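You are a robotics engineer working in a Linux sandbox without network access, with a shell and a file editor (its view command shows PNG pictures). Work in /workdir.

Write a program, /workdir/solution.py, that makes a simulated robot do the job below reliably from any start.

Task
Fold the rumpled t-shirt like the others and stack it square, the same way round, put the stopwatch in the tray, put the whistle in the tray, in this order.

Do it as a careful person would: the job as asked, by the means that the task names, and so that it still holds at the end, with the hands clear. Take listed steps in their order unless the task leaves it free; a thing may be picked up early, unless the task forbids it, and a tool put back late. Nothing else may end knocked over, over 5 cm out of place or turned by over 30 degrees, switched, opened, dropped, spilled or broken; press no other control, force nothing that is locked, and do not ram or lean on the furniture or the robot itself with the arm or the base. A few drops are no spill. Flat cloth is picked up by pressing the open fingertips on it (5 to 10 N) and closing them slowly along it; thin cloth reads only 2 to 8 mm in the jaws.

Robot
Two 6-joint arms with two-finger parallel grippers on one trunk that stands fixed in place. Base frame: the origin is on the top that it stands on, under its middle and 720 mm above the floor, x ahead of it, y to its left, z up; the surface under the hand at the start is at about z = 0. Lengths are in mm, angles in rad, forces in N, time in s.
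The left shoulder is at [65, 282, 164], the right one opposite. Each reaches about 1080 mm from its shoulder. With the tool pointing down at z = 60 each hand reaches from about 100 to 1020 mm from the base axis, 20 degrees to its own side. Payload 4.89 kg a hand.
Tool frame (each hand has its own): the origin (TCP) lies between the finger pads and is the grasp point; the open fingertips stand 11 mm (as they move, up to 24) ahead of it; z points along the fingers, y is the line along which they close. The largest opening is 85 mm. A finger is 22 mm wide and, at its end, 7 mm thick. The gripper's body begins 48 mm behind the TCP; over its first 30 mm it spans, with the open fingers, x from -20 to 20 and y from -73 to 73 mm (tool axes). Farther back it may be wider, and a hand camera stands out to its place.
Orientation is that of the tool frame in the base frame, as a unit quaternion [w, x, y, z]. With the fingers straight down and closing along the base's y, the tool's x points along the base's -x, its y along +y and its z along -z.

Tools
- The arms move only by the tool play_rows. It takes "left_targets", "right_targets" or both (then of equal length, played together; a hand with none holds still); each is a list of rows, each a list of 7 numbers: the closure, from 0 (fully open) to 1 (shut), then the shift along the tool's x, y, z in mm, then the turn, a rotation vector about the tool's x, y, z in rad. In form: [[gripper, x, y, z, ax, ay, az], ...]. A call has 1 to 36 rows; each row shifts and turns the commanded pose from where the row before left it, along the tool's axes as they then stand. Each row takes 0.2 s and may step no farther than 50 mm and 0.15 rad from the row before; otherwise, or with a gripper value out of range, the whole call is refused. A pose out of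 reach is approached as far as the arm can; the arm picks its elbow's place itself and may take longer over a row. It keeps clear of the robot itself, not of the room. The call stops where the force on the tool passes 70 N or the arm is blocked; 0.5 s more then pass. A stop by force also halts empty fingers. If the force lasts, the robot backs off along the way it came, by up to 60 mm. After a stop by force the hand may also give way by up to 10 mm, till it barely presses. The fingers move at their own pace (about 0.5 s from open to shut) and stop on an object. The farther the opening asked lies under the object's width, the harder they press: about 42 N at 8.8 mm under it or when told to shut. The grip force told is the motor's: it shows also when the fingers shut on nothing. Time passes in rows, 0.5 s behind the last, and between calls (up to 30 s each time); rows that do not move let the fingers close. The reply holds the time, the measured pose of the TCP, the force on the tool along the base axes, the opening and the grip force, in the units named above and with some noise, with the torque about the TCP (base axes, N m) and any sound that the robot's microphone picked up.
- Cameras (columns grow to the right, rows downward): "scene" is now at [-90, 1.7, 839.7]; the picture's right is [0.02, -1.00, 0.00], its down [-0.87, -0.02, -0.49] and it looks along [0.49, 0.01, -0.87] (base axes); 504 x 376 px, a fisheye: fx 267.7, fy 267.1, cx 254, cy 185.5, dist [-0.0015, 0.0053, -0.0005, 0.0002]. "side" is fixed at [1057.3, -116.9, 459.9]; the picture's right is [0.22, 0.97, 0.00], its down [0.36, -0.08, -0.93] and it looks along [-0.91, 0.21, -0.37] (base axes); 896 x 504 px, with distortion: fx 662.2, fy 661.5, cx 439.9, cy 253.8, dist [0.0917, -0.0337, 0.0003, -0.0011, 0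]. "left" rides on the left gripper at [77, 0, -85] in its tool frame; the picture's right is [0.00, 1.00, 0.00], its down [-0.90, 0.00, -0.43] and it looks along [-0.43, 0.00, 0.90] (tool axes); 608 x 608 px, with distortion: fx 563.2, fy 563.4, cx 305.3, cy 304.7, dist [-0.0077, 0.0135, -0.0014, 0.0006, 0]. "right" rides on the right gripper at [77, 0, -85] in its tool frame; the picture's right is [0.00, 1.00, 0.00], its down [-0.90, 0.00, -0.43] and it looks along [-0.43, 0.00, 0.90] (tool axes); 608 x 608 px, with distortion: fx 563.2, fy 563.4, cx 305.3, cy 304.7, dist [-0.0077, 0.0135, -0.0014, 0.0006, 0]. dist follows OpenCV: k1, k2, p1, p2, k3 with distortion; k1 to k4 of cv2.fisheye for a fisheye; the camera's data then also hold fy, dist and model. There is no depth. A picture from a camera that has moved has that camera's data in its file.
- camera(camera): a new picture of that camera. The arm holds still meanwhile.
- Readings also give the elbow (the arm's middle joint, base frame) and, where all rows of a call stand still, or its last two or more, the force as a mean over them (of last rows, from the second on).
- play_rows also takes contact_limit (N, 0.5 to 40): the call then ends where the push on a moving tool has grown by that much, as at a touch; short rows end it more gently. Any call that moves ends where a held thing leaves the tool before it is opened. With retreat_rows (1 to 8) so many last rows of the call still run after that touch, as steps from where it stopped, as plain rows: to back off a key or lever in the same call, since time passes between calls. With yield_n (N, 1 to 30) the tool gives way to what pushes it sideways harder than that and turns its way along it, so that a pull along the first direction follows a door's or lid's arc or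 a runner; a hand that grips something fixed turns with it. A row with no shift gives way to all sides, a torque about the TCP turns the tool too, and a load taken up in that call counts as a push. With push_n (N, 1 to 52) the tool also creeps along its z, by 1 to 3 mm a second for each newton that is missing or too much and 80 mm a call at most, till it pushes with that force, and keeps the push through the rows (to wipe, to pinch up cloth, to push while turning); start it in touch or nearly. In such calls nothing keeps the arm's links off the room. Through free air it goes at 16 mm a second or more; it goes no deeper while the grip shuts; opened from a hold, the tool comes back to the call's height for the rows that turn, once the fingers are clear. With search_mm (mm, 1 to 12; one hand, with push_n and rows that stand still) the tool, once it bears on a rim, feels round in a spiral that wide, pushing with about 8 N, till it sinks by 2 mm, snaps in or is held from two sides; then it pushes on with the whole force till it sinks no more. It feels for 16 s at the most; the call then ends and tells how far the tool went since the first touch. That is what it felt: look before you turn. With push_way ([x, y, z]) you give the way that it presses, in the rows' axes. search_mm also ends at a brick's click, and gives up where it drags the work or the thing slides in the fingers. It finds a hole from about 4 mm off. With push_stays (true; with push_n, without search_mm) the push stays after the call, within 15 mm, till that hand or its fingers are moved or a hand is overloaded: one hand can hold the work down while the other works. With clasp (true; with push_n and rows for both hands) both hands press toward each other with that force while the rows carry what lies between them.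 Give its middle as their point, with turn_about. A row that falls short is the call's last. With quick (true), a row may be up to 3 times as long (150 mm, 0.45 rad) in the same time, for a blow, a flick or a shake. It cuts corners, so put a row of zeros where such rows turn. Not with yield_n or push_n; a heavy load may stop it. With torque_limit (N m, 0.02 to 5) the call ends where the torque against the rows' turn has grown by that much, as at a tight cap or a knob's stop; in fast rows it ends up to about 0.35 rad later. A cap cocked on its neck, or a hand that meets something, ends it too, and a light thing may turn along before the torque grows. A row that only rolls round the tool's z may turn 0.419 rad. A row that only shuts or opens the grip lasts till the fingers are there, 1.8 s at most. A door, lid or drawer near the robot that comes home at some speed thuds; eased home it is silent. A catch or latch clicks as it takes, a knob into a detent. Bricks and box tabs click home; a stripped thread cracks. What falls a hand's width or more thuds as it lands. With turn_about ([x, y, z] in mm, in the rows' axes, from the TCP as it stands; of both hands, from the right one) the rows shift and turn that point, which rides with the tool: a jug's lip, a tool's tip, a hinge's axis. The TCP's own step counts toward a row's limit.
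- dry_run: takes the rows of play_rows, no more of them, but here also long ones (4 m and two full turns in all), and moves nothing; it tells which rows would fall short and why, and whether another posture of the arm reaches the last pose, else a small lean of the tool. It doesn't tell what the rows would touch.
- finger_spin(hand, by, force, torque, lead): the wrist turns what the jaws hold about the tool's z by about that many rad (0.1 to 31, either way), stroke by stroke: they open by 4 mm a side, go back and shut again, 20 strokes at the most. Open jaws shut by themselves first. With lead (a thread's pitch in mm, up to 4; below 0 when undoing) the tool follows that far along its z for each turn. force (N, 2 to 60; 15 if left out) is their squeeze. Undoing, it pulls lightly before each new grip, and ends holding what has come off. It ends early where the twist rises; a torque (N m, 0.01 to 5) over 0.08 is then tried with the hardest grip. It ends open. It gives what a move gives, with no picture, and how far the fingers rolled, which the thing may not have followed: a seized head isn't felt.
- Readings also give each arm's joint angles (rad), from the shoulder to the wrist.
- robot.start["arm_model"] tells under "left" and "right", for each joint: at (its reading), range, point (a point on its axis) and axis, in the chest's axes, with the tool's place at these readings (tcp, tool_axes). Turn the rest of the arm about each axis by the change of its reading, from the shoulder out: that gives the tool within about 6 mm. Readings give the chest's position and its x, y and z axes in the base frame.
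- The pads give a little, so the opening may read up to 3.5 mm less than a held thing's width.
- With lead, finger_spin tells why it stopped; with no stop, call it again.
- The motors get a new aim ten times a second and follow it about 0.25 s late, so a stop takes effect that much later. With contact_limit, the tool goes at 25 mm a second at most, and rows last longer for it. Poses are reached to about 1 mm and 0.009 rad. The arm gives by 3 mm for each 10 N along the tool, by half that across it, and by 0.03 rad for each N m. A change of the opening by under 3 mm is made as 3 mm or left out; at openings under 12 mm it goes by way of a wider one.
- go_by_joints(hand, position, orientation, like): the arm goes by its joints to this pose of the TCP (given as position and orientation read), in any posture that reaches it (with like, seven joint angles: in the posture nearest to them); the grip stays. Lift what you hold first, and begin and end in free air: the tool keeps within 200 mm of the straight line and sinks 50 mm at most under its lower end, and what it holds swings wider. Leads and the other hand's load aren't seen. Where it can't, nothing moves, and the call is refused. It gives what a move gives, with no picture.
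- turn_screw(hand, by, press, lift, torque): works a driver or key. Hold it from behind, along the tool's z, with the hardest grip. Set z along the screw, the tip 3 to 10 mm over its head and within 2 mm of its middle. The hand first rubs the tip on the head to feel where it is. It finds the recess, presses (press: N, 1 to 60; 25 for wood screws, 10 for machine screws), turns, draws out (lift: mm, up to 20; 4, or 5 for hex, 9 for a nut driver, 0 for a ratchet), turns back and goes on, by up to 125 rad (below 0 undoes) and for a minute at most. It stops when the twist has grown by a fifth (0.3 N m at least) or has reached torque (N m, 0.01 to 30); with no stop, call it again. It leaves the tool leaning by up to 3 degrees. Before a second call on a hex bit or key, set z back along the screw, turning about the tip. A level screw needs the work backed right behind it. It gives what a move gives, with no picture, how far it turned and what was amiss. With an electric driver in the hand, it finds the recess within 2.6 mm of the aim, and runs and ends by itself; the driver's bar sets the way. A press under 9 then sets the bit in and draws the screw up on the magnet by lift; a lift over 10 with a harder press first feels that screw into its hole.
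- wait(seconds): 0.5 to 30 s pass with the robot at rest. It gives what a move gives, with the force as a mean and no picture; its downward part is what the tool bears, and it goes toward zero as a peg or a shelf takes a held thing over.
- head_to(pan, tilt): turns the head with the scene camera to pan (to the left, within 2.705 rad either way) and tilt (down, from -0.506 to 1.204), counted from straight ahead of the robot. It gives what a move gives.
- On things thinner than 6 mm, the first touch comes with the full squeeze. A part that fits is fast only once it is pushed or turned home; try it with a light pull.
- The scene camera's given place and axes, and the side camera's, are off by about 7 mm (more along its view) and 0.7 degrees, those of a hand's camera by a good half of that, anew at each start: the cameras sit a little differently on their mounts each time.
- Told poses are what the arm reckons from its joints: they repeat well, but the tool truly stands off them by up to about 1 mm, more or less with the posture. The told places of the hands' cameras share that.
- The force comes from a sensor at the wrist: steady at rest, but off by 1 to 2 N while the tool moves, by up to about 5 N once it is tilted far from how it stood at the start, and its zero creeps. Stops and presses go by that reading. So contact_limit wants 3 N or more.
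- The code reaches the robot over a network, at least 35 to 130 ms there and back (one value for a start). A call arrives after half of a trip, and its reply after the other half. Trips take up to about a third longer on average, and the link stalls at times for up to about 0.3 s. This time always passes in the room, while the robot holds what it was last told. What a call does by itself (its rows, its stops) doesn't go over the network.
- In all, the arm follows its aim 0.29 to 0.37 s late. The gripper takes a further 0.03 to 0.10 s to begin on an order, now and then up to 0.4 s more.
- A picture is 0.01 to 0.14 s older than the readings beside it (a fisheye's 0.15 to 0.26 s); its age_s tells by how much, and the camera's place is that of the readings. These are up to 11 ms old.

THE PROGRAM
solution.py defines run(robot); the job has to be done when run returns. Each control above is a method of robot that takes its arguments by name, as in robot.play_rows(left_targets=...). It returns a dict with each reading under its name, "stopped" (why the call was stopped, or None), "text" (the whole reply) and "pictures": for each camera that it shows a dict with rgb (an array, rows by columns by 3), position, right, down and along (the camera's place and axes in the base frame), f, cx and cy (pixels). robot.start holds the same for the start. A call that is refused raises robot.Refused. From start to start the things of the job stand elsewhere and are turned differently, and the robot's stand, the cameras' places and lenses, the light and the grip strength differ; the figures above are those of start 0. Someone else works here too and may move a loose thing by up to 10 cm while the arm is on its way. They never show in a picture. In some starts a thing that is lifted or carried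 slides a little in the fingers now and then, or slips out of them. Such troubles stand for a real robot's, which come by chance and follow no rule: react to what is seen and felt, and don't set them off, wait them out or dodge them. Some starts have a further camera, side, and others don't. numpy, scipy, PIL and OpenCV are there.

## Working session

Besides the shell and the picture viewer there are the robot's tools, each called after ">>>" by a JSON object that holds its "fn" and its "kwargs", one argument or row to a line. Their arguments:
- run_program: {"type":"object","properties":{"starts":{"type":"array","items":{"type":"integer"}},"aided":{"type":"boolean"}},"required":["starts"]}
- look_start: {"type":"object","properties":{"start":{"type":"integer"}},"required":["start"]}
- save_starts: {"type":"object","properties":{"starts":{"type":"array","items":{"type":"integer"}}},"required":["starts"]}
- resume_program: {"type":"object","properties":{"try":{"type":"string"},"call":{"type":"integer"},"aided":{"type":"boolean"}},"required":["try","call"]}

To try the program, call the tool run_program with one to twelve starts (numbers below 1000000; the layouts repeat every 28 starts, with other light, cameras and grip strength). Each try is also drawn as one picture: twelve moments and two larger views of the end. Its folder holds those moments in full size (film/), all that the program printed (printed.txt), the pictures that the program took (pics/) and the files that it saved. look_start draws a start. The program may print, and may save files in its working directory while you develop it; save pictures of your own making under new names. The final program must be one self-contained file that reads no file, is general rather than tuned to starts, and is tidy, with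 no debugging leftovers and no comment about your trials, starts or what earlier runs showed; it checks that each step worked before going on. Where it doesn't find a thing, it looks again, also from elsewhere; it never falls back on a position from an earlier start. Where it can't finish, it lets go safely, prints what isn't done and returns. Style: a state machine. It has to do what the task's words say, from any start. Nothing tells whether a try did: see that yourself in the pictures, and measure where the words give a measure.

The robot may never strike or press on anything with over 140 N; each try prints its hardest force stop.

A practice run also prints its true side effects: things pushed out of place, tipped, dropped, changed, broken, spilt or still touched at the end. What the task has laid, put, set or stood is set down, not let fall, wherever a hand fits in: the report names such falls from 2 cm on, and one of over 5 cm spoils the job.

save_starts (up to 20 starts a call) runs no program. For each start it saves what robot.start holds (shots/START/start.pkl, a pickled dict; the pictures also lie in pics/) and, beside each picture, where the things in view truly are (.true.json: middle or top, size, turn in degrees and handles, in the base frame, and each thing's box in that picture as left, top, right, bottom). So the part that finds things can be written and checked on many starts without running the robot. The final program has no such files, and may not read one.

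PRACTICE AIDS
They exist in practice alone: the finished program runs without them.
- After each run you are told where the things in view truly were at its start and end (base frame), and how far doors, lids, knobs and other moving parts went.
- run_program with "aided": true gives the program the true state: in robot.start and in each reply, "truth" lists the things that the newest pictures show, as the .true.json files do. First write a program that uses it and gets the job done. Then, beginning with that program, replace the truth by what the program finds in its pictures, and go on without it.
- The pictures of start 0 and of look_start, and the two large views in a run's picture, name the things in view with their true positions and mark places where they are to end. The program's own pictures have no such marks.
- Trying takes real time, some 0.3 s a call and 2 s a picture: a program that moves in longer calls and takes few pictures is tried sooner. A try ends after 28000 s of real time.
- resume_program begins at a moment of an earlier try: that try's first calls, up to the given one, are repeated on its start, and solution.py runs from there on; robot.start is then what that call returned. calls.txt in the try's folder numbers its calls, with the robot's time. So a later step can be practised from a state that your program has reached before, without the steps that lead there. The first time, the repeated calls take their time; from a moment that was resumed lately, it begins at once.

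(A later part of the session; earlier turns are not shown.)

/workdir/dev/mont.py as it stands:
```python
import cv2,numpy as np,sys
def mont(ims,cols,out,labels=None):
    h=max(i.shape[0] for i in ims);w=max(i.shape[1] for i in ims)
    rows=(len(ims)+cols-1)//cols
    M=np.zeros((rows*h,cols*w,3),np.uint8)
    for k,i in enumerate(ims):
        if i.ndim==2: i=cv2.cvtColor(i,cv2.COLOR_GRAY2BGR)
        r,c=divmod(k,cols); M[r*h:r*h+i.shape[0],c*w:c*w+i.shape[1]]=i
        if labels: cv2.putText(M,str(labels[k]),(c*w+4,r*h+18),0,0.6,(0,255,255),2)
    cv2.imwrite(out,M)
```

View /workdir/v/a.png

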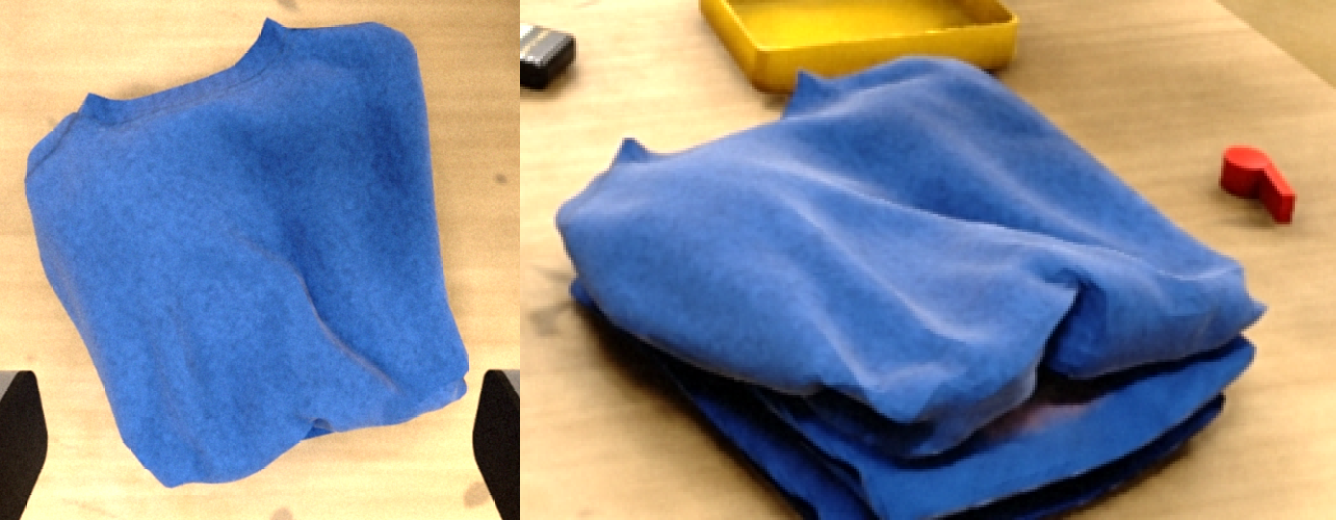

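```bash
cd /workdir && ls && wc -l dev/* && cat dev/base.py dev/kin.py dev/ex.py
```

```text
dev
pics
runs
shots
solution.py
start0
v
  165 dev/base.py
   22 dev/e1.py
   60 dev/e2.py
   22 dev/e3.py
   25 dev/e4.py
   17 dev/e5.py
   28 dev/e6.py
   27 dev/e7.py
   18 dev/e8.py
   31 dev/e9.py
   48 dev/ex.py
   64 dev/kin.py
   19 dev/last.py
  258 dev/lib.py
   10 dev/mont.py
   19 dev/show.py
   34 dev/t.py
  867 total
import math
import time
import pickle
import cv2
import numpy as np
from scipy.spatial.transform import Rotation as Rot, Slerp

HANDS = ("left", "right")


class View:
    """A picture with its camera model."""

    def __init__(self, pic):
        self.rgb = np.asarray(pic["rgb"])
        self.pos = np.array(pic["position"], float)
        self.axes = np.array([pic["right"], pic["down"], pic["along"]], float)
        self.f = np.array([pic["f"], pic.get("fy", pic["f"])], float)
        self.c = np.array([pic["cx"], pic["cy"]], float)
        self.fisheye = pic.get("model") == "fisheye"
        self.dist = np.zeros(5)
        given = np.ravel(pic.get("dist", []))
        self.dist[:len(given)] = given

    def project(self, points):
        q = (np.asarray(points, float) - self.pos) @ self.axes.T
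        k = self.dist
        if self.fisheye:
            r = np.hypot(q[..., 0], q[..., 1]) + 1e-9
            t = np.arctan2(r, q[..., 2])
            s = t * (1 + k[0] * t**2 + k[1] * t**4 + k[2] * t**6 + k[3] * t**8) / r
            n = q[..., :2] * s[..., None]
        else:
            z = np.maximum(q[..., 2], 1e-3)
            x, y = np.clip(q[..., 0] / z, -1.2, 1.2), np.clip(q[..., 1] / z, -1.2, 1.2)
            r2 = x * x + y * y
            s = 1 + k[0] * r2 + k[1] * r2**2 + k[4] * r2**3
            n = np.stack([x * s + 2 * k[2] * x * y + k[3] * (r2 + 2 * x * x),
                          y * s + k[2] * (r2 + 2 * y * y) + 2 * k[3] * x * y], -1)
        return n * self.f + self.c

    def rays(self, pixels):
        p = np.asarray(pixels, float).reshape(-1, 1, 2)
        K = np.array([[self.f[0], 0, self.c[0]], [0, self.f[1], self.c[1]], [0, 0, 1]])
        if self.fisheye:
            n = cv2.fisheye.undistortPoints(p, K, self.dist[:4])
        else:
            n = cv2.undistortPoints(p, K, self.dist)
        d = np.c_[n.reshape(-1, 2), np.ones(len(p))] @ self.axes
        return d / np.linalg.norm(d, axis=1, keepdims=True)

    def on_plane(self, pixels, z):
        d = self.rays(pixels)
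        return self.pos + d * ((z - self.pos[2]) / d[:, 2:3])

    def ortho(self, x0, x1, y0, y1, step, z=0.0):
        xs = np.arange(x1, x0, -step)
        ys = np.arange(y1, y0, -step)
        X, Y = np.meshgrid(xs, ys, indexing="ij")
        uv = self.project(np.stack([X, Y, np.full_like(X, z, dtype=float)], -1)).astype(np.float32)
        return cv2.remap(self.rgb, uv[..., 0], uv[..., 1], cv2.INTER_CUBIC)


def rot_of(quat):
    w, x, y, z = quat
    return Rot.from_quat([x, y, z, w])


DOWN = rot_of([0, 0, 1, 0])


def down(yaw=0.0, lean=0.0, toward=0.0):
    """Fingers down, turned by yaw; the fingertips lean by `lean` toward the heading `toward` (degrees)."""
    t = math.radians(toward)
    axis = np.array([math.sin(t), -math.cos(t), 0.0])
    return Rot.from_rotvec(axis * math.radians(lean)) * Rot.from_euler("z", yaw, degrees=True) * DOWN


class Bot:
    def __init__(self, robot):
        self.robot = robot
        self.last = robot.start
        self.grip = {h: (0.0 if self.last[h + "_opening"] > 80 else 1.0 if self.last[h + "_opening"] < 20 else 1 - self.last[h + "_opening"] / 85) for h in HANDS}
        self.aim = {}
        self.sync()
        self.n = 0

    def sync(self):
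        for h in HANDS:
            self.aim[h] = (self.pos(h), rot_of(self.last[h + "_orientation"]))

    def pos(self, h):
        return np.array(self.last[h + "_position"], float)

    def force(self, h):
        return np.array(self.last[h + "_contact_force"], float)

    def rows(self, h, poses):
        p, r = self.aim[h]
        out = []
        for q, s, g in poses:
            out.append([float(g), *map(float, r.inv().apply(q - p)), *map(float, (r.inv() * s).as_rotvec())])
            p, r = q, s
        return out

    def play(self, tracks, **kw):
        n = max(len(t) for t in tracks.values())
        for i in range(0, n, 36):
            args = {h + "_targets": self.rows(h, t[i:i + 36]) for h, t in tracks.items()}
            self.last = self.robot.play_rows(**args, **kw)
            for h, t in tracks.items():
                q, s, g = t[i:i + 36][-1]
                self.aim[h] = (np.array(q, float), s)
                self.grip[h] = g
            off = max(np.linalg.norm(self.aim[h][0] - self.pos(h)) for h in tracks)
            head = self.last["text"].split("time:")[0].strip()
            if head or off > 10:
                log("  REPLY off", round(off), head, "|", self.last["stopped"], self.last["text"].replace("\n", "; ") if off > 10 else "")
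            if self.last["stopped"] or "push_n" in kw or off > 10:
                for h in tracks:
                    self.aim[h] = (self.pos(h), rot_of(self.last[h + "_orientation"]))
            if self.last["stopped"] or off > 10:
                return False
        return True

    def move(self, *legs, step=45.0, turn=0.14, **kw):
        """Each leg: {hand: (position or None, rotation or None, grip or None), 'step':, 'n':}"""
        hands = [h for h in HANDS if any(h in leg for leg in legs)]
        cur = {h: (*self.aim[h], self.grip[h]) for h in hands}
        tracks = {h: [] for h in hands}
        for leg in legs:
            goal = {}
            n = leg.get("n", 1)
            for h in hands:
                given = (tuple(leg.get(h, ())) + (None,) * 3)[:3]
                p, r, g = [c if v is None else v for v, c in zip(given, cur[h])]
                goal[h] = (np.array(p, float), r, g)
                n = max(n, math.ceil(np.linalg.norm(goal[h][0] - cur[h][0]) / leg.get("step", step)),
                        math.ceil((cur[h][1].inv() * r).magnitude() / turn))
            for h in hands:
                (p0, r0, g0), (p1, r1, g1) = cur[h], goal[h]
                w = (r0.inv() * r1).as_rotvec()
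                for k in range(1, n + 1):
                    t = k / n
                    tracks[h].append((p0 + (p1 - p0) * t, r0 * Rot.from_rotvec(w * t), g0 + (g1 - g0) * t))
            cur = goal
        return self.play(tracks, **kw)

    def look(self, cam, name=None):
        r = self.robot.camera(camera=cam)
        pic = r["pictures"][cam]
        self.n += 1
        with open(f"p{self.n:03d}_{name or cam}.pkl", "wb") as f:
            pickle.dump({"pic": pic, "truth": r.get("truth"), "aim": {h: self.pos(h) for h in HANDS}}, f)
        self.truth = r.get("truth")
        return View(pic)

    def say(self, tag=""):
        l = self.last
        log(tag, "t", l["time"], *[f"| {h[0]} p{np.round(l[h + '_position'],1).tolist()} F{l[h + '_contact_force']} o{l[h + '_opening']}" for h in HANDS])


def log(*a):
    with open("log.txt", "a") as f:
        print(*a, file=f)

def arm_points(hand, p, r):
    """Joint angles and link points of an arm for a tool pose, or None where it doesn't reach."""
    m = np.array([1.0, -1.0, 1.0]) if hand == "left" else np.ones(3)
    M = r.as_matrix()
    p, tx, tz = np.asarray(p, float) * m, M[:, 0] * m, M[:, 2] * m
    base, up = np.array([60.0, -420.0, 164.0]), np.array([0.0, 0.0, 1.0])
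    w3 = p - 242 * tz
    d = w3 - base
    rho = math.hypot(d[0], d[1])
    if rho < 140:
        return None
    q1 = math.atan2(d[1], d[0]) - math.asin(134 / rho)
    er, el = np.array([math.cos(q1), math.sin(q1), 0]), np.array([-math.sin(q1), math.cos(q1), 0])
    q6 = math.acos(np.clip(tz @ el, -1, 1))
    phi = math.atan2(tz @ er, -tz[2])
    a5 = math.cos(phi) * er + math.sin(phi) * up
    w2 = w3 - 100 * a5
    a, b = (w2 - base) @ er, w2[2] - base[2]
    c = (a * a + b * b - 425**2 - 392**2) / (2 * 425 * 392)
    if abs(c) > 1:
        return None
    q4 = math.acos(c)
    q2 = math.atan2(a, b) - math.atan2(392 * math.sin(q4), 425 + 392 * c)
    q7 = math.atan2(np.cross(-a5, tx) @ tz, -a5 @ tx)
    elbow = base + 425 * (math.sin(q2) * er + math.cos(q2) * up)
    pts = np.array([base, base + 138 * el, elbow + 138 * el, elbow + 7 * el, w2 - 127 * el, w2, w3, p - 60 * tz, p + 77 * tx - 95 * tz]) * m
    return np.array([q1, q2, 0, q4, phi + q2 + q4, q6, q7]), pts


LINKS = np.array([[0, 1], [1, 2], [2, 3], [3, 4], [4, 5], [5, 6], [6, 7], [8, 8], [9, 0]])
RADII = np.array([65.0, 55, 62, 45, 48, 48, 48, 25, 70])
POLE = np.array([[[0.0, 0, 0], [-90, 0, 840]], [[0, 0, 40], [70, 0, 90]]])
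LIMITS = np.array([[-2.96, 2.96], [-1.65, 1.95], [-1, 1], [0.03, 2.86], [-1.15, 4.76], [0.25, 2.9], [-3.05, 3.05]])


def gaps(a, b):
    """Distances between each segment of a and each of b."""
    t = np.linspace(0, 1, 9)[:, None, None]
    p = (a[:, 0] + t * (a[:, 1] - a[:, 0]))[:, :, None]
    d = b[:, 1] - b[:, 0]
    s = np.clip(((p - b[:, 0]) * d).sum(-1) / ((d * d).sum(-1) + 1e-9), 0, 1)
    return np.linalg.norm(p - b[:, 0] - s[..., None] * d, axis=-1).min(0)


def segments(pts):
    return np.vstack([pts, [pts[0][0], pts[0][1], 0]])[LINKS]


def room(poses):
    """How many mm the arms have to spare (reach, joints, each other) at these tool poses."""
    spare, links = 200.0, []
    for hand, pose in poses.items():
        arm = arm_points(hand, pose[0], pose[1])
        if arm is None:
            return -200.0
        q, s = arm[0], segments(arm[1])
        spare = min(spare, 400 * min((q - LIMITS[:, 0]).min(), (LIMITS[:, 1] - q).min()) - 20, 200 * (q[3] - 0.25),
                    (gaps(s, POLE) - RADII[:, None]).min() - 40,
                    (gaps(s[4:8], s[[0, 1, 8]]) - RADII[4:8, None] - RADII[[0, 1, 8]]).min() - 45)
        links.append(s)
    if len(links) == 2:
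        spare = min(spare, (gaps(*links) - RADII[:, None] - RADII).min() - 42)
    return spare

def shirt(b):
    t = b.truth or []
    s = [x for x in t if "rumpled" in x["name"]]
    if s: log("   TRUTH", {k: s[0][k] for k in ("own_corners", "neck", "lies_open", "top_z")})
    return s[0] if s else None

def tip_ahead(o):
    return 24 - 56.8 + math.sqrt(57.15**2 - (o / 2 - 6)**2)

def wrap(a, period=360):
    return (a + period / 2) % period - period / 2

def heading(v):
    return math.degrees(math.atan2(v[1], v[0]))

def unit(a):
    return np.array([math.cos(math.radians(a)), math.sin(math.radians(a))])

def tcp(p, z, r, o=0):
    """TCP for the fingertips' middle over p with their lowest edge at z."""
    M = r.as_matrix()
    return np.array([p[0], p[1], z + 9 * abs(M[2, 0]) + (o / 2 + 7) * abs(M[2, 1])]) - tip_ahead(o) * M[:, 2]

def pinch(b, spots, o=45, z=0.0, top=12):
    at = lambda zz, oo: {h: (tcp(p, zz, r, oo), r, 1 - oo / 85) for h, (p, r) in spots.items()}
    b.move(at(80, o), at(top + z, o), {**at(z, o), "n": 2})
    b.say("down")
    b.move(*[at(z + 0.4 * k, o * (1 - k / 5)) for k in range(1, 6)], {**at(z + 2.5, 0), "n": 2})
    b.say("pinched")

CAM = down(0, 25.5, 180)

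def fold(b, spots, ends, n=10, zend=12, o=30):
    legs = []
    for k in range(1, n + 1):
        t = k / n
        leg = {}
        for h in spots:
            (p, r), (q, s) = spots[h], ends[h]
            p, q = np.array(p, float), np.array(q, float)
            rad = np.linalg.norm(q - p) / 2
            rr = r * Rot.from_rotvec((r.inv() * s).as_rotvec() * t)
            leg[h] = (tcp(p + (q - p) * (1 - math.cos(math.pi * t)) / 2, 3 + 0.8 * rad * math.sin(math.pi * t) + zend * t, rr), rr)
        legs.append(leg)
    b.move(*legs)
    b.say("folded"); b.look("left"); b.look("right")
    b.move({**{h: (None, None, 1 - o / 85) for h in spots}, "n": 2}, {h: (b.aim[h][0] + [0, 0, 90],) for h in spots})
```

```bash
cd /workdir && for f in e1 e2 e3 e7 e8 e9; do echo "#### $f"; cat dev/$f.py; done; cat dev/show.py dev/last.py dev/lib.py; ls runs; ls runs/011_start0
```

```text
#### e1

def run(robot):
    b = Bot(robot)
    print(robot.start.get("truth"))
    b.last = robot.head_to(pan=-0.3, tilt=1.05)
    cam = down(0, 25.5, 180)
    b.move({"right": ([376+33, -319, 250], cam), "left": ([493+33, 163, 250], cam)})
    b.say()
    b.look("right"); b.look("left"); b.look("scene")
    b.move({"right": ([400, -319, 200], down(0)), "left": ([400, 420, 120], down(-90, 30, -90))})
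    b.look("left")
    b.move({"left": ([400, 300, 400], down(0))})
    b.move({"right": ([400, -319, 110], down(0))})
    b.move({"right": ([400, -319, 10], down(0))}, contact_limit=6)
    print(b.last["text"])
    b.move({"right": (None, None, 1.0), "n": 8}, {"right": (), "n": 2}, push_n=6)
    print(b.last["text"])
    b.move({"right": ([400, -319, 300],)})
    b.say(); b.look("side")
    b.move({"right": ([400, -250, 650],)})
    b.say(); b.look("side"); b.look("scene")
    print(b.last["text"])
#### e2

def shirt(b):
    t = b.truth
    t = t["things"] if isinstance(t, dict) else t
    s = [x for x in t if "rumpled" in x["name"]]
    if s: print("   TRUTH", {k: s[0][k] for k in ("own_corners", "neck", "lies_open", "top_z")})
    return s[0] if s else None

def tip_ahead(o):
    return 24 - 56.8 + math.sqrt(57.15**2 - (o / 2 - 6)**2)

def wrap(a, period=360):
    return (a + period / 2) % period - period / 2

def heading(v):
    return math.degrees(math.atan2(v[1], v[0]))

def pinch(b, spots, o=45, top=10):
    g = 1 - o / 85
    z = tip_ahead(o)
    b.move({h: ([*p, z + 90], r, g) for h, (p, r) in spots.items()}, {h: ([*p, z + top + 4], r, g) for h, (p, r) in spots.items()})
    b.move({**{h: ([*p, z + 1.5], r, g) for h, (p, r) in spots.items()}, "n": 3})
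    b.say("down")
    b.move({**{h: (None, None, 1.0) for h in spots}, "n": 5}, push_n=7)
    b.say("pinched")

def run(robot):
    b = Bot(robot)
    b.truth = robot.start["truth"]
    s = shirt(b)
    c, t = np.array(s["centre"][:2]), np.array(s["own_corners"][3][:2])
    u = (t - c) / np.linalg.norm(t - c)
    b.last = robot.head_to(pan=-0.4, tilt=0.85)
    yaw = wrap(heading(u) + 60, 180) - 60
    pinch(b, {"right": (t - 18 * u, down(yaw))}, o=70, top=20)
    b.move({"right": ([*(t - 60 * u), 300], down(yaw))}, {"right": ([480, -150, 800], down(yaw, 60, 30))})
    b.say("up")
    b.look("side"); b.look("scene"); s = shirt(b)
    k = int(np.argmin([p[2] for p in s["own_corners"]]))
    low = s["own_corners"][k][2]
    L = 800 - low
    print("hang", L, k)
    b.move({"right": ([480, -120, L + 10], down(yaw, 40, 30))}, {"right": ([480, -480, L - 280], down(yaw)), "step": 35})
    b.look("side"); b.look("scene"); s = shirt(b)
    t = np.array(s["own_corners"][k][:2])
    b.move({"left": ([t[0] + 33, t[1] - 20, 250], down(0, 25.5, 180))})
    b.look("left")
    pinch(b, {"left": (t + [0, -25], down(-90))}, o=60, top=15)
    b.move({"left": ([480, 0, 450], down(-90)), "right": ([480, -L + 120, 450], down(-90))})
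    for i in range(12):
        b.move({"left": (b.aim["left"][0] + [0, 15, 0],)})
        b.say("stretch")
        if b.force("right")[1] - b.force("left")[1] > 6: break
    b.look("side"); b.look("scene"); s = shirt(b)
    span = b.aim["left"][0][1] - b.aim["right"][0][1] - 8
    def both(x, z, y=-20): return {"left": ([x, y, z],), "right": ([x, y - span, z],)}
    b.move(both(300, 380), {**both(620, 60), "step": 35})
    b.look("side"); b.look("scene"); s = shirt(b)
    b.move(both(620, 32), {"left": (None, None, 0.4), "right": (None, None, 0.4), "n": 2}, both(620, 150), {"left": ([500, -150, 450], down(0, 25.5, 180), 0), "right": ([500, -500, 450], down(0, 25.5, 180), 0)})
    b.look("left"); b.look("right"); b.look("scene"); s = shirt(b)
#### e3

def run(robot):
    b = Bot(robot)
    N = np.array([409., -410]); a = unit(47); l = unit(137)
    pl = N + 125 * l + (41 + 10) * a
    pr = N - 125 * l + (41 + 25) * a
    pinch(b, {"left": (pl, down(-43, 15, -43)), "right": (pr, down(-43))}, o=45)
    span = np.linalg.norm(pl - pr)
    def both(x, z, y=-280, g=None, ll=20):
        rl, rr = down(-90, ll, -90), down(-90)
        return {"left": (tcp([x, y + span / 2], z, rl), rl, g), "right": (tcp([x, y - span / 2], z, rr), rr, g)}
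    b.move({h: (b.aim[h][0] + [10, 30, 200],) for h in HANDS}, both(450, 500))
    b.say("up")
    b.last = robot.head_to(pan=-0.4, tilt=0.95)
    b.look("scene"); b.look("side"); shirt(b)
    b.move(both(270, 490), both(270, 440))
    b.look("side"); shirt(b)
    b.move({**both(340, 330), "step": 30}, {**both(660, 25), "step": 30}, both(665, 6))
    b.say("laid")
    b.look("side"); b.look("scene"); shirt(b)
    b.move({**both(665, 7, g=0.5), "n": 2}, both(665, 100), {"left": ([440, -100, 420], down(-60, 10, 120), 0), "right": ([440, -450, 420], CAM, 0)})
    b.look("left"); b.look("right"); b.look("scene"); shirt(b)
#### e7

def P(p, z, r, g=None):
    return (tcp(p, z, r), r, g)

def run(robot):
    b = Bot(robot)
    b.move({"left": ([330, -100, 300], down(0)), "right": ([600, -300, 300], down(0))})
    pinch(b, {"left": ((285, -178), down(0)), "right": ((672, -178), down(0))}, o=36)
    def both(x, z, g=None, lean=30):
        return {"left": P((x, -70), z, down(-90, lean, 180), g), "right": P((x, -457), z, down(-90, lean, 180), g)}
    def turn(c, a, z, lean):
        return {"left": P(np.array(c) - 193.5 * unit(a), z, down(a, lean, a - 90)), "right": P(np.array(c) + 193.5 * unit(a), z, down(a, lean, a - 90))}
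    b.move(turn((470, -200), 0, 120, 0), turn((440, -230), -20, 260, 0), turn((400, -250), -45, 380, 5), turn((350, -260), -68, 400, 15), {**both(290, 400, lean=20), "step": 20})
    b.say("hang"); b.look("side"); b.look("scene"); shirt(b)
    b.move({**both(265, 360, lean=25), "step": 20}, {**both(450, 170), "step": 30})
    b.look("side"); shirt(b)
    b.move({**both(625, 22), "step": 30}, both(645, 8))
    b.say("laid")
    b.move({**both(645, 14, 0.7), "n": 2}, both(680, 90), {"left": ([450, 0, 200], down(-90), 0), "right": ([480, -330, 450], down(-90, 25, 90), 0)})
    b.look("right"); b.look("side"); shirt(b)
    pinch(b, {"left": ((448, -72), down(-90)), "right": ((448, -452), down(-90))}, o=36)
    b.move({**both(470, 80, lean=0), "step": 30}, {**both(530, 160, lean=0), "step": 30}, {**both(610, 175, lean=0), "step": 30})
    b.look("side"); b.look("scene"); shirt(b)
    b.move({**both(600, 150, lean=0), "step": 25}, {**both(470, 20, lean=-10), "step": 25}, both(460, 8, lean=-10))
    b.say("laid")
    b.move({**both(460, 12, 0.7, -10), "n": 2}, both(450, 90, lean=0), {"left": ([450, 0, 200], down(-90), 0), "right": ([530, -320, 450], down(-90, 25, 90), 0)})
    b.look("right"); b.look("side"); shirt(b)
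#### e8

def P(p, z, r, g=None):
    return (tcp(p, z, r), r, g)

def run(robot):
    b = Bot(robot)
    def both(x, z, g=None, lean=30):
        return {"left": P((x, -70), z, down(-90, lean, 180), g), "right": P((x, -457), z, down(-90, lean, 180), g)}
    b.move({**both(645, 14, 0.7), "n": 2}, both(680, 90), {"left": ([450, 0, 200], down(-90), 0), "right": ([480, -330, 450], down(-90, 25, 90), 0)})
    b.move({"left": ([450, 0, 200], down(-90), 0), "right": ([480, -330, 450], down(-90, 25, 90), 0)})
    b.look("right"); b.look("side"); shirt(b)
    pinch(b, {"left": ((448, -72), down(-90)), "right": ((448, -452), down(-90))}, o=36)
    b.move({**both(470, 80, lean=0), "step": 30}, {**both(530, 160, lean=0), "step": 30}, {**both(610, 175, lean=0), "step": 30})
    b.look("side"); b.look("scene"); shirt(b)
    b.move({**both(600, 150, lean=0), "step": 25}, {**both(470, 20, lean=-10), "step": 25}, both(460, 8, lean=-10))
    b.say("laid")
    b.move({**both(460, 12, 0.7, -10), "n": 2}, both(450, 90, lean=0), {"left": ([450, 0, 200], down(-90), 0), "right": ([530, -320, 450], down(-90, 25, 90), 0)})
    b.look("right"); b.look("side"); shirt(b)
#### e9

def P(p, z, r, g=None):
    return (tcp(p, z, r), r, g)

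def both(c, z, a, g=None, half=68, ll=22, lr=30, pitch=0):
    c = np.array(c, float); l = unit(a + 90)
    T = down(0, pitch, a + 180) * DOWN.inv()
    rl, rr = T * down(a - 90, ll, a - 90), T * down(a - 90, lr, a + 90)
    return {"left": P(c + half * l, z, rl, g), "right": P(c - half * l, z, rr, g)}

def run(robot):
    b = Bot(robot)
    s = both((546, -277), 0, 90)
    b.move({"right": ([680, -300, 250], s["right"][1])})
    pinch(b, {"left": ((478, -277), s["left"][1]), "right": ((614, -277), s["right"][1])}, o=50, z=2, top=25)
    b.look("left"); b.look("right")
    b.move({**both((546, -250), 120, 86, half=72), "step": 30}, {**both((530, -190), 290, 68, half=72), "step": 30})
    b.look("side"); shirt(b)
    C, a = np.array([493., 163]), unit(17)
    at = lambda s, z, g=None, pitch=0: both(C + s * a, 41 + z, 17, g, 72, pitch=pitch)
    b.move({**both((480, -100), 300, 50, half=72), "step": 30}, {**at(-130, 250), "step": 30}, {"left": (), "n": 3})
    b.last = robot.head_to(pan=0.2, tilt=0.95)
    b.look("side"); b.look("scene"); t = shirt(b)
    b.move({**at(-130, 225), "step": 20}, {**at(-90, 195), "step": 15}, {**at(0, 110, pitch=15), "step": 25})
    b.look("side"); shirt(b)
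    b.move({**at(95, 18, pitch=40), "step": 25})
    b.look("side"); shirt(b); b.say("laid")
    b.move({**at(95, 22, 0.65, 40), "n": 2}, at(150, 90, pitch=40))
    b.move({"left": ([526, 163, 290], CAM, 0), "right": ([500, -120, 150], down(-90, 35, 90), 0)})
    b.look("left"); b.look("side"); shirt(b)
    log(b.truth)
import sys,glob,pickle
sys.path.insert(0,'/workdir/dev')
from mont import *
def load(run,pat='p0*'):
    fs=sorted(glob.glob(f'/workdir/runs/{run}/{pat}.pkl'))
    return [pickle.load(open(f,'rb')) for f in fs]
def fit(im,h):
    return cv2.resize(im,None,fx=h/im.shape[0],fy=h/im.shape[0],interpolation=cv2.INTER_AREA)
def grid(o,x1,y1,step,d=50):
    o=np.ascontiguousarray(o)
    for x in range(-1000,1001,d):
        r=int(round((x1-x)/step))
        if 0<=r<o.shape[0]:
            o[r,::3]=255; cv2.putText(o,str(x),(2,r-2),0,0.4,(0,255,255),1)
    for y in range(-1000,1001,d):
        c=int(round((y1-y)/step))
        if 0<=c<o.shape[1]:
            o[::3,c]=255; cv2.putText(o,str(y),(c+2,12),0,0.4,(0,255,255),1)
    return o
import sys,os
sys.path.insert(0,'/workdir/dev')
from show import *
r=sys.argv[1] if len(sys.argv)>1 and sys.argv[1]!='-' else sorted(os.listdir('/workdir/runs'))[-1]
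H=int(sys.argv[2]) if len(sys.argv)>2 else 380
P=load(r)
if len(sys.argv)>3: P=[P[int(i)] for i in sys.argv[3].split(',')]
ims=[]
for p in P:
    im=p['pic']['rgb'][...,::-1]
    if im.shape[1]==504: im=im[:,64:440]
    if im.shape[1]==896: im=im[:,:600]
    ims.append(np.clip(fit(im,H)*1.3,0,255).astype(np.uint8))
rows=[[]]
for im in ims:
    if sum(i.shape[1] for i in rows[-1])+im.shape[1]>1750: rows.append([])
    rows[-1].append(im)
mont([np.hstack(x) for x in rows],1,'/workdir/v/a.png')
print(r)
import math
import time
import pickle
import cv2
import numpy as np
from scipy.spatial.transform import Rotation as Rot, Slerp

HANDS = ("left", "right")


class View:
    """A picture with its camera model."""

    def __init__(self, pic):
        self.rgb = np.asarray(pic["rgb"])
        self.pos = np.array(pic["position"], float)
        self.axes = np.array([pic["right"], pic["down"], pic["along"]], float)
        self.f = np.array([pic["f"], pic.get("fy", pic["f"])], float)
        self.c = np.array([pic["cx"], pic["cy"]], float)
        self.fisheye = pic.get("model") == "fisheye"
        self.dist = np.zeros(5)
        given = np.ravel(pic.get("dist", []))
        self.dist[:len(given)] = given

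    def project(self, points):
        q = (np.asarray(points, float) - self.pos) @ self.axes.T
        k = self.dist
        if self.fisheye:
            r = np.hypot(q[..., 0], q[..., 1]) + 1e-9
            t = np.arctan2(r, q[..., 2])
            s = t * (1 + k[0] * t**2 + k[1] * t**4 + k[2] * t**6 + k[3] * t**8) / r
            n = q[..., :2] * s[..., None]
        else:
            z = np.maximum(q[..., 2], 1e-3)
            x, y = np.clip(q[..., 0] / z, -1.2, 1.2), np.clip(q[..., 1] / z, -1.2, 1.2)
            r2 = x * x + y * y
            s = 1 + k[0] * r2 + k[1] * r2**2 + k[4] * r2**3
            n = np.stack([x * s + 2 * k[2] * x * y + k[3] * (r2 + 2 * x * x),
                          y * s + k[2] * (r2 + 2 * y * y) + 2 * k[3] * x * y], -1)
        return n * self.f + self.c

    def rays(self, pixels):
        p = np.asarray(pixels, float).reshape(-1, 1, 2)
        K = np.array([[self.f[0], 0, self.c[0]], [0, self.f[1], self.c[1]], [0, 0, 1]])
        if self.fisheye:
            n = cv2.fisheye.undistortPoints(p, K, self.dist[:4])
        else:
            n = cv2.undistortPoints(p, K, self.dist)
        d = np.c_[n.reshape(-1, 2), np.ones(len(p))] @ self.axes
        return d / np.linalg.norm(d, axis=1, keepdims=True)

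    def on_plane(self, pixels, z):
        d = self.rays(pixels)
        return self.pos + d * ((z - self.pos[2]) / d[:, 2:3])

    def ortho(self, x0, x1, y0, y1, step, z=0.0):
        xs = np.arange(x1, x0, -step)
        ys = np.arange(y1, y0, -step)
        X, Y = np.meshgrid(xs, ys, indexing="ij")
        uv = self.project(np.stack([X, Y, np.full_like(X, z, dtype=float)], -1)).astype(np.float32)
        return cv2.remap(self.rgb, uv[..., 0], uv[..., 1], cv2.INTER_CUBIC)


def rot_of(quat):
    w, x, y, z = quat
    return Rot.from_quat([x, y, z, w])


DOWN = rot_of([0, 0, 1, 0])


def down(yaw=0.0, lean=0.0, toward=0.0):
    """Fingers down, turned by yaw; the fingertips lean by `lean` toward the heading `toward` (degrees)."""
    t = math.radians(toward)
    axis = np.array([math.sin(t), -math.cos(t), 0.0])
    return Rot.from_rotvec(axis * math.radians(lean)) * Rot.from_euler("z", yaw, degrees=True) * DOWN


class Bot:
    def __init__(self, robot):
        self.robot = robot
        self.last = robot.start
        self.grip = {h: (0.0 if self.last[h + "_opening"] > 80 else 1.0 if self.last[h + "_opening"] < 20 else 1 - self.last[h + "_opening"] / 85) for h in HANDS}
        self.aim = {}
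        self.sync()
        self.n = 0

    def sync(self):
        for h in HANDS:
            self.aim[h] = (self.pos(h), rot_of(self.last[h + "_orientation"]))

    def pos(self, h):
        return np.array(self.last[h + "_position"], float)

    def force(self, h):
        return np.array(self.last[h + "_contact_force"], float)

    def rows(self, h, poses):
        p, r = self.aim[h]
        out = []
        for q, s, g in poses:
            out.append([float(g), *map(float, r.inv().apply(q - p)), *map(float, (r.inv() * s).as_rotvec())])
            p, r = q, s
        return out

    def play(self, tracks, **kw):
        n = max(len(t) for t in tracks.values())
        for i in range(0, n, 36):
            args = {h + "_targets": self.rows(h, t[i:i + 36]) for h, t in tracks.items()}
            self.last = self.robot.play_rows(**args, **kw)
            for h, t in tracks.items():
                q, s, g = t[i:i + 36][-1]
                self.aim[h] = (np.array(q, float), s)
                self.grip[h] = g
            if self.last["stopped"] or "push_n" in kw:
                for h in tracks:
                    self.aim[h] = (self.pos(h), rot_of(self.last[h + "_orientation"]))
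            if self.last["stopped"]:
                log("  stopped:", self.last["stopped"])
                return False
        return True

    def move(self, *legs, step=45.0, turn=0.14, **kw):
        """Each leg: {hand: (position or None, rotation or None, grip or None), 'step':, 'n':}"""
        hands = [h for h in HANDS if any(h in leg for leg in legs)]
        cur = {h: (*self.aim[h], self.grip[h]) for h in hands}
        tracks = {h: [] for h in hands}
        for leg in legs:
            goal = {}
            n = leg.get("n", 1)
            for h in hands:
                given = (tuple(leg.get(h, ())) + (None,) * 3)[:3]
                p, r, g = [c if v is None else v for v, c in zip(given, cur[h])]
                goal[h] = (np.array(p, float), r, g)
                n = max(n, math.ceil(np.linalg.norm(goal[h][0] - cur[h][0]) / leg.get("step", step)),
                        math.ceil((cur[h][1].inv() * r).magnitude() / turn))
            for h in hands:
                (p0, r0, g0), (p1, r1, g1) = cur[h], goal[h]
                w = (r0.inv() * r1).as_rotvec()
                for k in range(1, n + 1):
                    t = k / n
                    tracks[h].append((p0 + (p1 - p0) * t, r0 * Rot.from_rotvec(w * t), g0 + (g1 - g0) * t))
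            cur = goal
        return self.play(tracks, **kw)

    def look(self, cam, name=None):
        r = self.robot.camera(camera=cam)
        pic = r["pictures"][cam]
        self.n += 1
        with open(f"p{self.n:03d}_{name or cam}.pkl", "wb") as f:
            pickle.dump({"pic": pic, "truth": r.get("truth"), "aim": {h: self.pos(h) for h in HANDS}}, f)
        self.truth = r.get("truth")
        return View(pic)

    def say(self, tag=""):
        l = self.last
        log(tag, "t", l["time"], *[f"| {h[0]} p{np.round(l[h + '_position'],1).tolist()} F{l[h + '_contact_force']} o{l[h + '_opening']}" for h in HANDS])


def log(*a):
    with open("log.txt", "a") as f:
        print(*a, file=f)

def arm_points(hand, p, r):
    """Joint angles and link points of an arm for a tool pose, or None where it doesn't reach."""
    m = np.array([1.0, -1.0, 1.0]) if hand == "left" else np.ones(3)
    M = r.as_matrix()
    p, tx, tz = np.asarray(p, float) * m, M[:, 0] * m, M[:, 2] * m
    base, up = np.array([60.0, -420.0, 164.0]), np.array([0.0, 0.0, 1.0])
    w3 = p - 242 * tz
    d = w3 - base
    rho = math.hypot(d[0], d[1])
    if rho < 140:
        return None
    q1 = math.atan2(d[1], d[0]) - math.asin(134 / rho)
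    er, el = np.array([math.cos(q1), math.sin(q1), 0]), np.array([-math.sin(q1), math.cos(q1), 0])
    q6 = math.acos(np.clip(tz @ el, -1, 1))
    phi = math.atan2(tz @ er, -tz[2])
    a5 = math.cos(phi) * er + math.sin(phi) * up
    w2 = w3 - 100 * a5
    a, b = (w2 - base) @ er, w2[2] - base[2]
    c = (a * a + b * b - 425**2 - 392**2) / (2 * 425 * 392)
    if abs(c) > 1:
        return None
    q4 = math.acos(c)
    q2 = math.atan2(a, b) - math.atan2(392 * math.sin(q4), 425 + 392 * c)
    q7 = math.atan2(np.cross(-a5, tx) @ tz, -a5 @ tx)
    elbow = base + 425 * (math.sin(q2) * er + math.cos(q2) * up)
    pts = np.array([base, base + 138 * el, elbow + 138 * el, elbow + 7 * el, w2 - 127 * el, w2, w3, p - 60 * tz, p + 77 * tx - 95 * tz]) * m
    return np.array([q1, q2, 0, q4, phi + q2 + q4, q6, q7]), pts


LINKS = np.array([[0, 1], [1, 2], [2, 3], [3, 4], [4, 5], [5, 6], [6, 7], [8, 8], [9, 0]])
RADII = np.array([65.0, 55, 62, 45, 48, 48, 48, 25, 70])
POLE = np.array([[[0.0, 0, 0], [-90, 0, 840]], [[0, 0, 40], [70, 0, 90]]])
LIMITS = np.array([[-2.96, 2.96], [-1.65, 1.95], [-1, 1], [0.03, 2.86], [-1.15, 4.76], [0.25, 2.9], [-3.05, 3.05]])


def gaps(a, b):
    """Distances between each segment of a and each of b."""
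    t = np.linspace(0, 1, 9)[:, None, None]
    p = (a[:, 0] + t * (a[:, 1] - a[:, 0]))[:, :, None]
    d = b[:, 1] - b[:, 0]
    s = np.clip(((p - b[:, 0]) * d).sum(-1) / ((d * d).sum(-1) + 1e-9), 0, 1)
    return np.linalg.norm(p - b[:, 0] - s[..., None] * d, axis=-1).min(0)


def segments(pts):
    return np.vstack([pts, [pts[0][0], pts[0][1], 0]])[LINKS]


def room(poses):
    """How many mm the arms have to spare (reach, joints, each other) at these tool poses."""
    spare, links = 200.0, []
    for hand, pose in poses.items():
        arm = arm_points(hand, pose[0], pose[1])
        if arm is None:
            return -200.0
        q, s = arm[0], segments(arm[1])
        spare = min(spare, 400 * min((q - LIMITS[:, 0]).min(), (LIMITS[:, 1] - q).min()) - 20, 200 * (q[3] - 0.25),
                    (gaps(s, POLE) - RADII[:, None]).min() - 40,
                    (gaps(s[4:8], s[[0, 1, 8]]) - RADII[4:8, None] - RADII[[0, 1, 8]]).min() - 45)
        links.append(s)
    if len(links) == 2:
        spare = min(spare, (gaps(*links) - RADII[:, None] - RADII).min() - 42)
    return spare

def shirt(b):
    t = b.truth or []
    s = [x for x in t if "rumpled" in x["name"]]
    if s: log("   TRUTH", {k: s[0][k] for k in ("own_corners", "neck", "lies_open", "top_z")})
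    return s[0] if s else None

def tip_ahead(o):
    return 24 - 56.8 + math.sqrt(57.15**2 - (o / 2 - 6)**2)

def wrap(a, period=360):
    return (a + period / 2) % period - period / 2

def heading(v):
    return math.degrees(math.atan2(v[1], v[0]))

def unit(a):
    return np.array([math.cos(math.radians(a)), math.sin(math.radians(a))])

def tcp(p, z, r, o=0):
    """TCP for the fingertips' middle over p with their lowest edge at z."""
    M = r.as_matrix()
    return np.array([p[0], p[1], z + 9 * abs(M[2, 0]) + (o / 2 + 7) * abs(M[2, 1])]) - tip_ahead(o) * M[:, 2]

def pinch(b, spots, o=45, z=0.0, top=12):
    at = lambda zz, oo: {h: (tcp(p, zz, r, oo), r, 1 - oo / 85) for h, (p, r) in spots.items()}
    b.move(at(80, o), at(top + z, o), {**at(z, o), "n": 2})
    b.say("down")
    b.move(*[at(z + 0.4 * k, o * (1 - k / 5)) for k in range(1, 6)], {**at(z + 2.5, 0), "n": 2})
    b.say("pinched")

CAM = down(0, 25.5, 180)
003_start0
004_start0
004_start18
004_start3
004_start8
005_start0
006_start0
006_start1
006_start4
006_start5
006_start6
006_start9
007_start0
008_start0
009_start0
010_start0
011_start0
calls.txt
film
film.png
log.txt
p001_left.pkl
p002_right.pkl
p003_side.pkl
p004_side.pkl
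p005_scene.pkl
p006_side.pkl
p007_side.pkl
p008_left.pkl
p009_side.pkl
pics
printed.txt
solution.py
```

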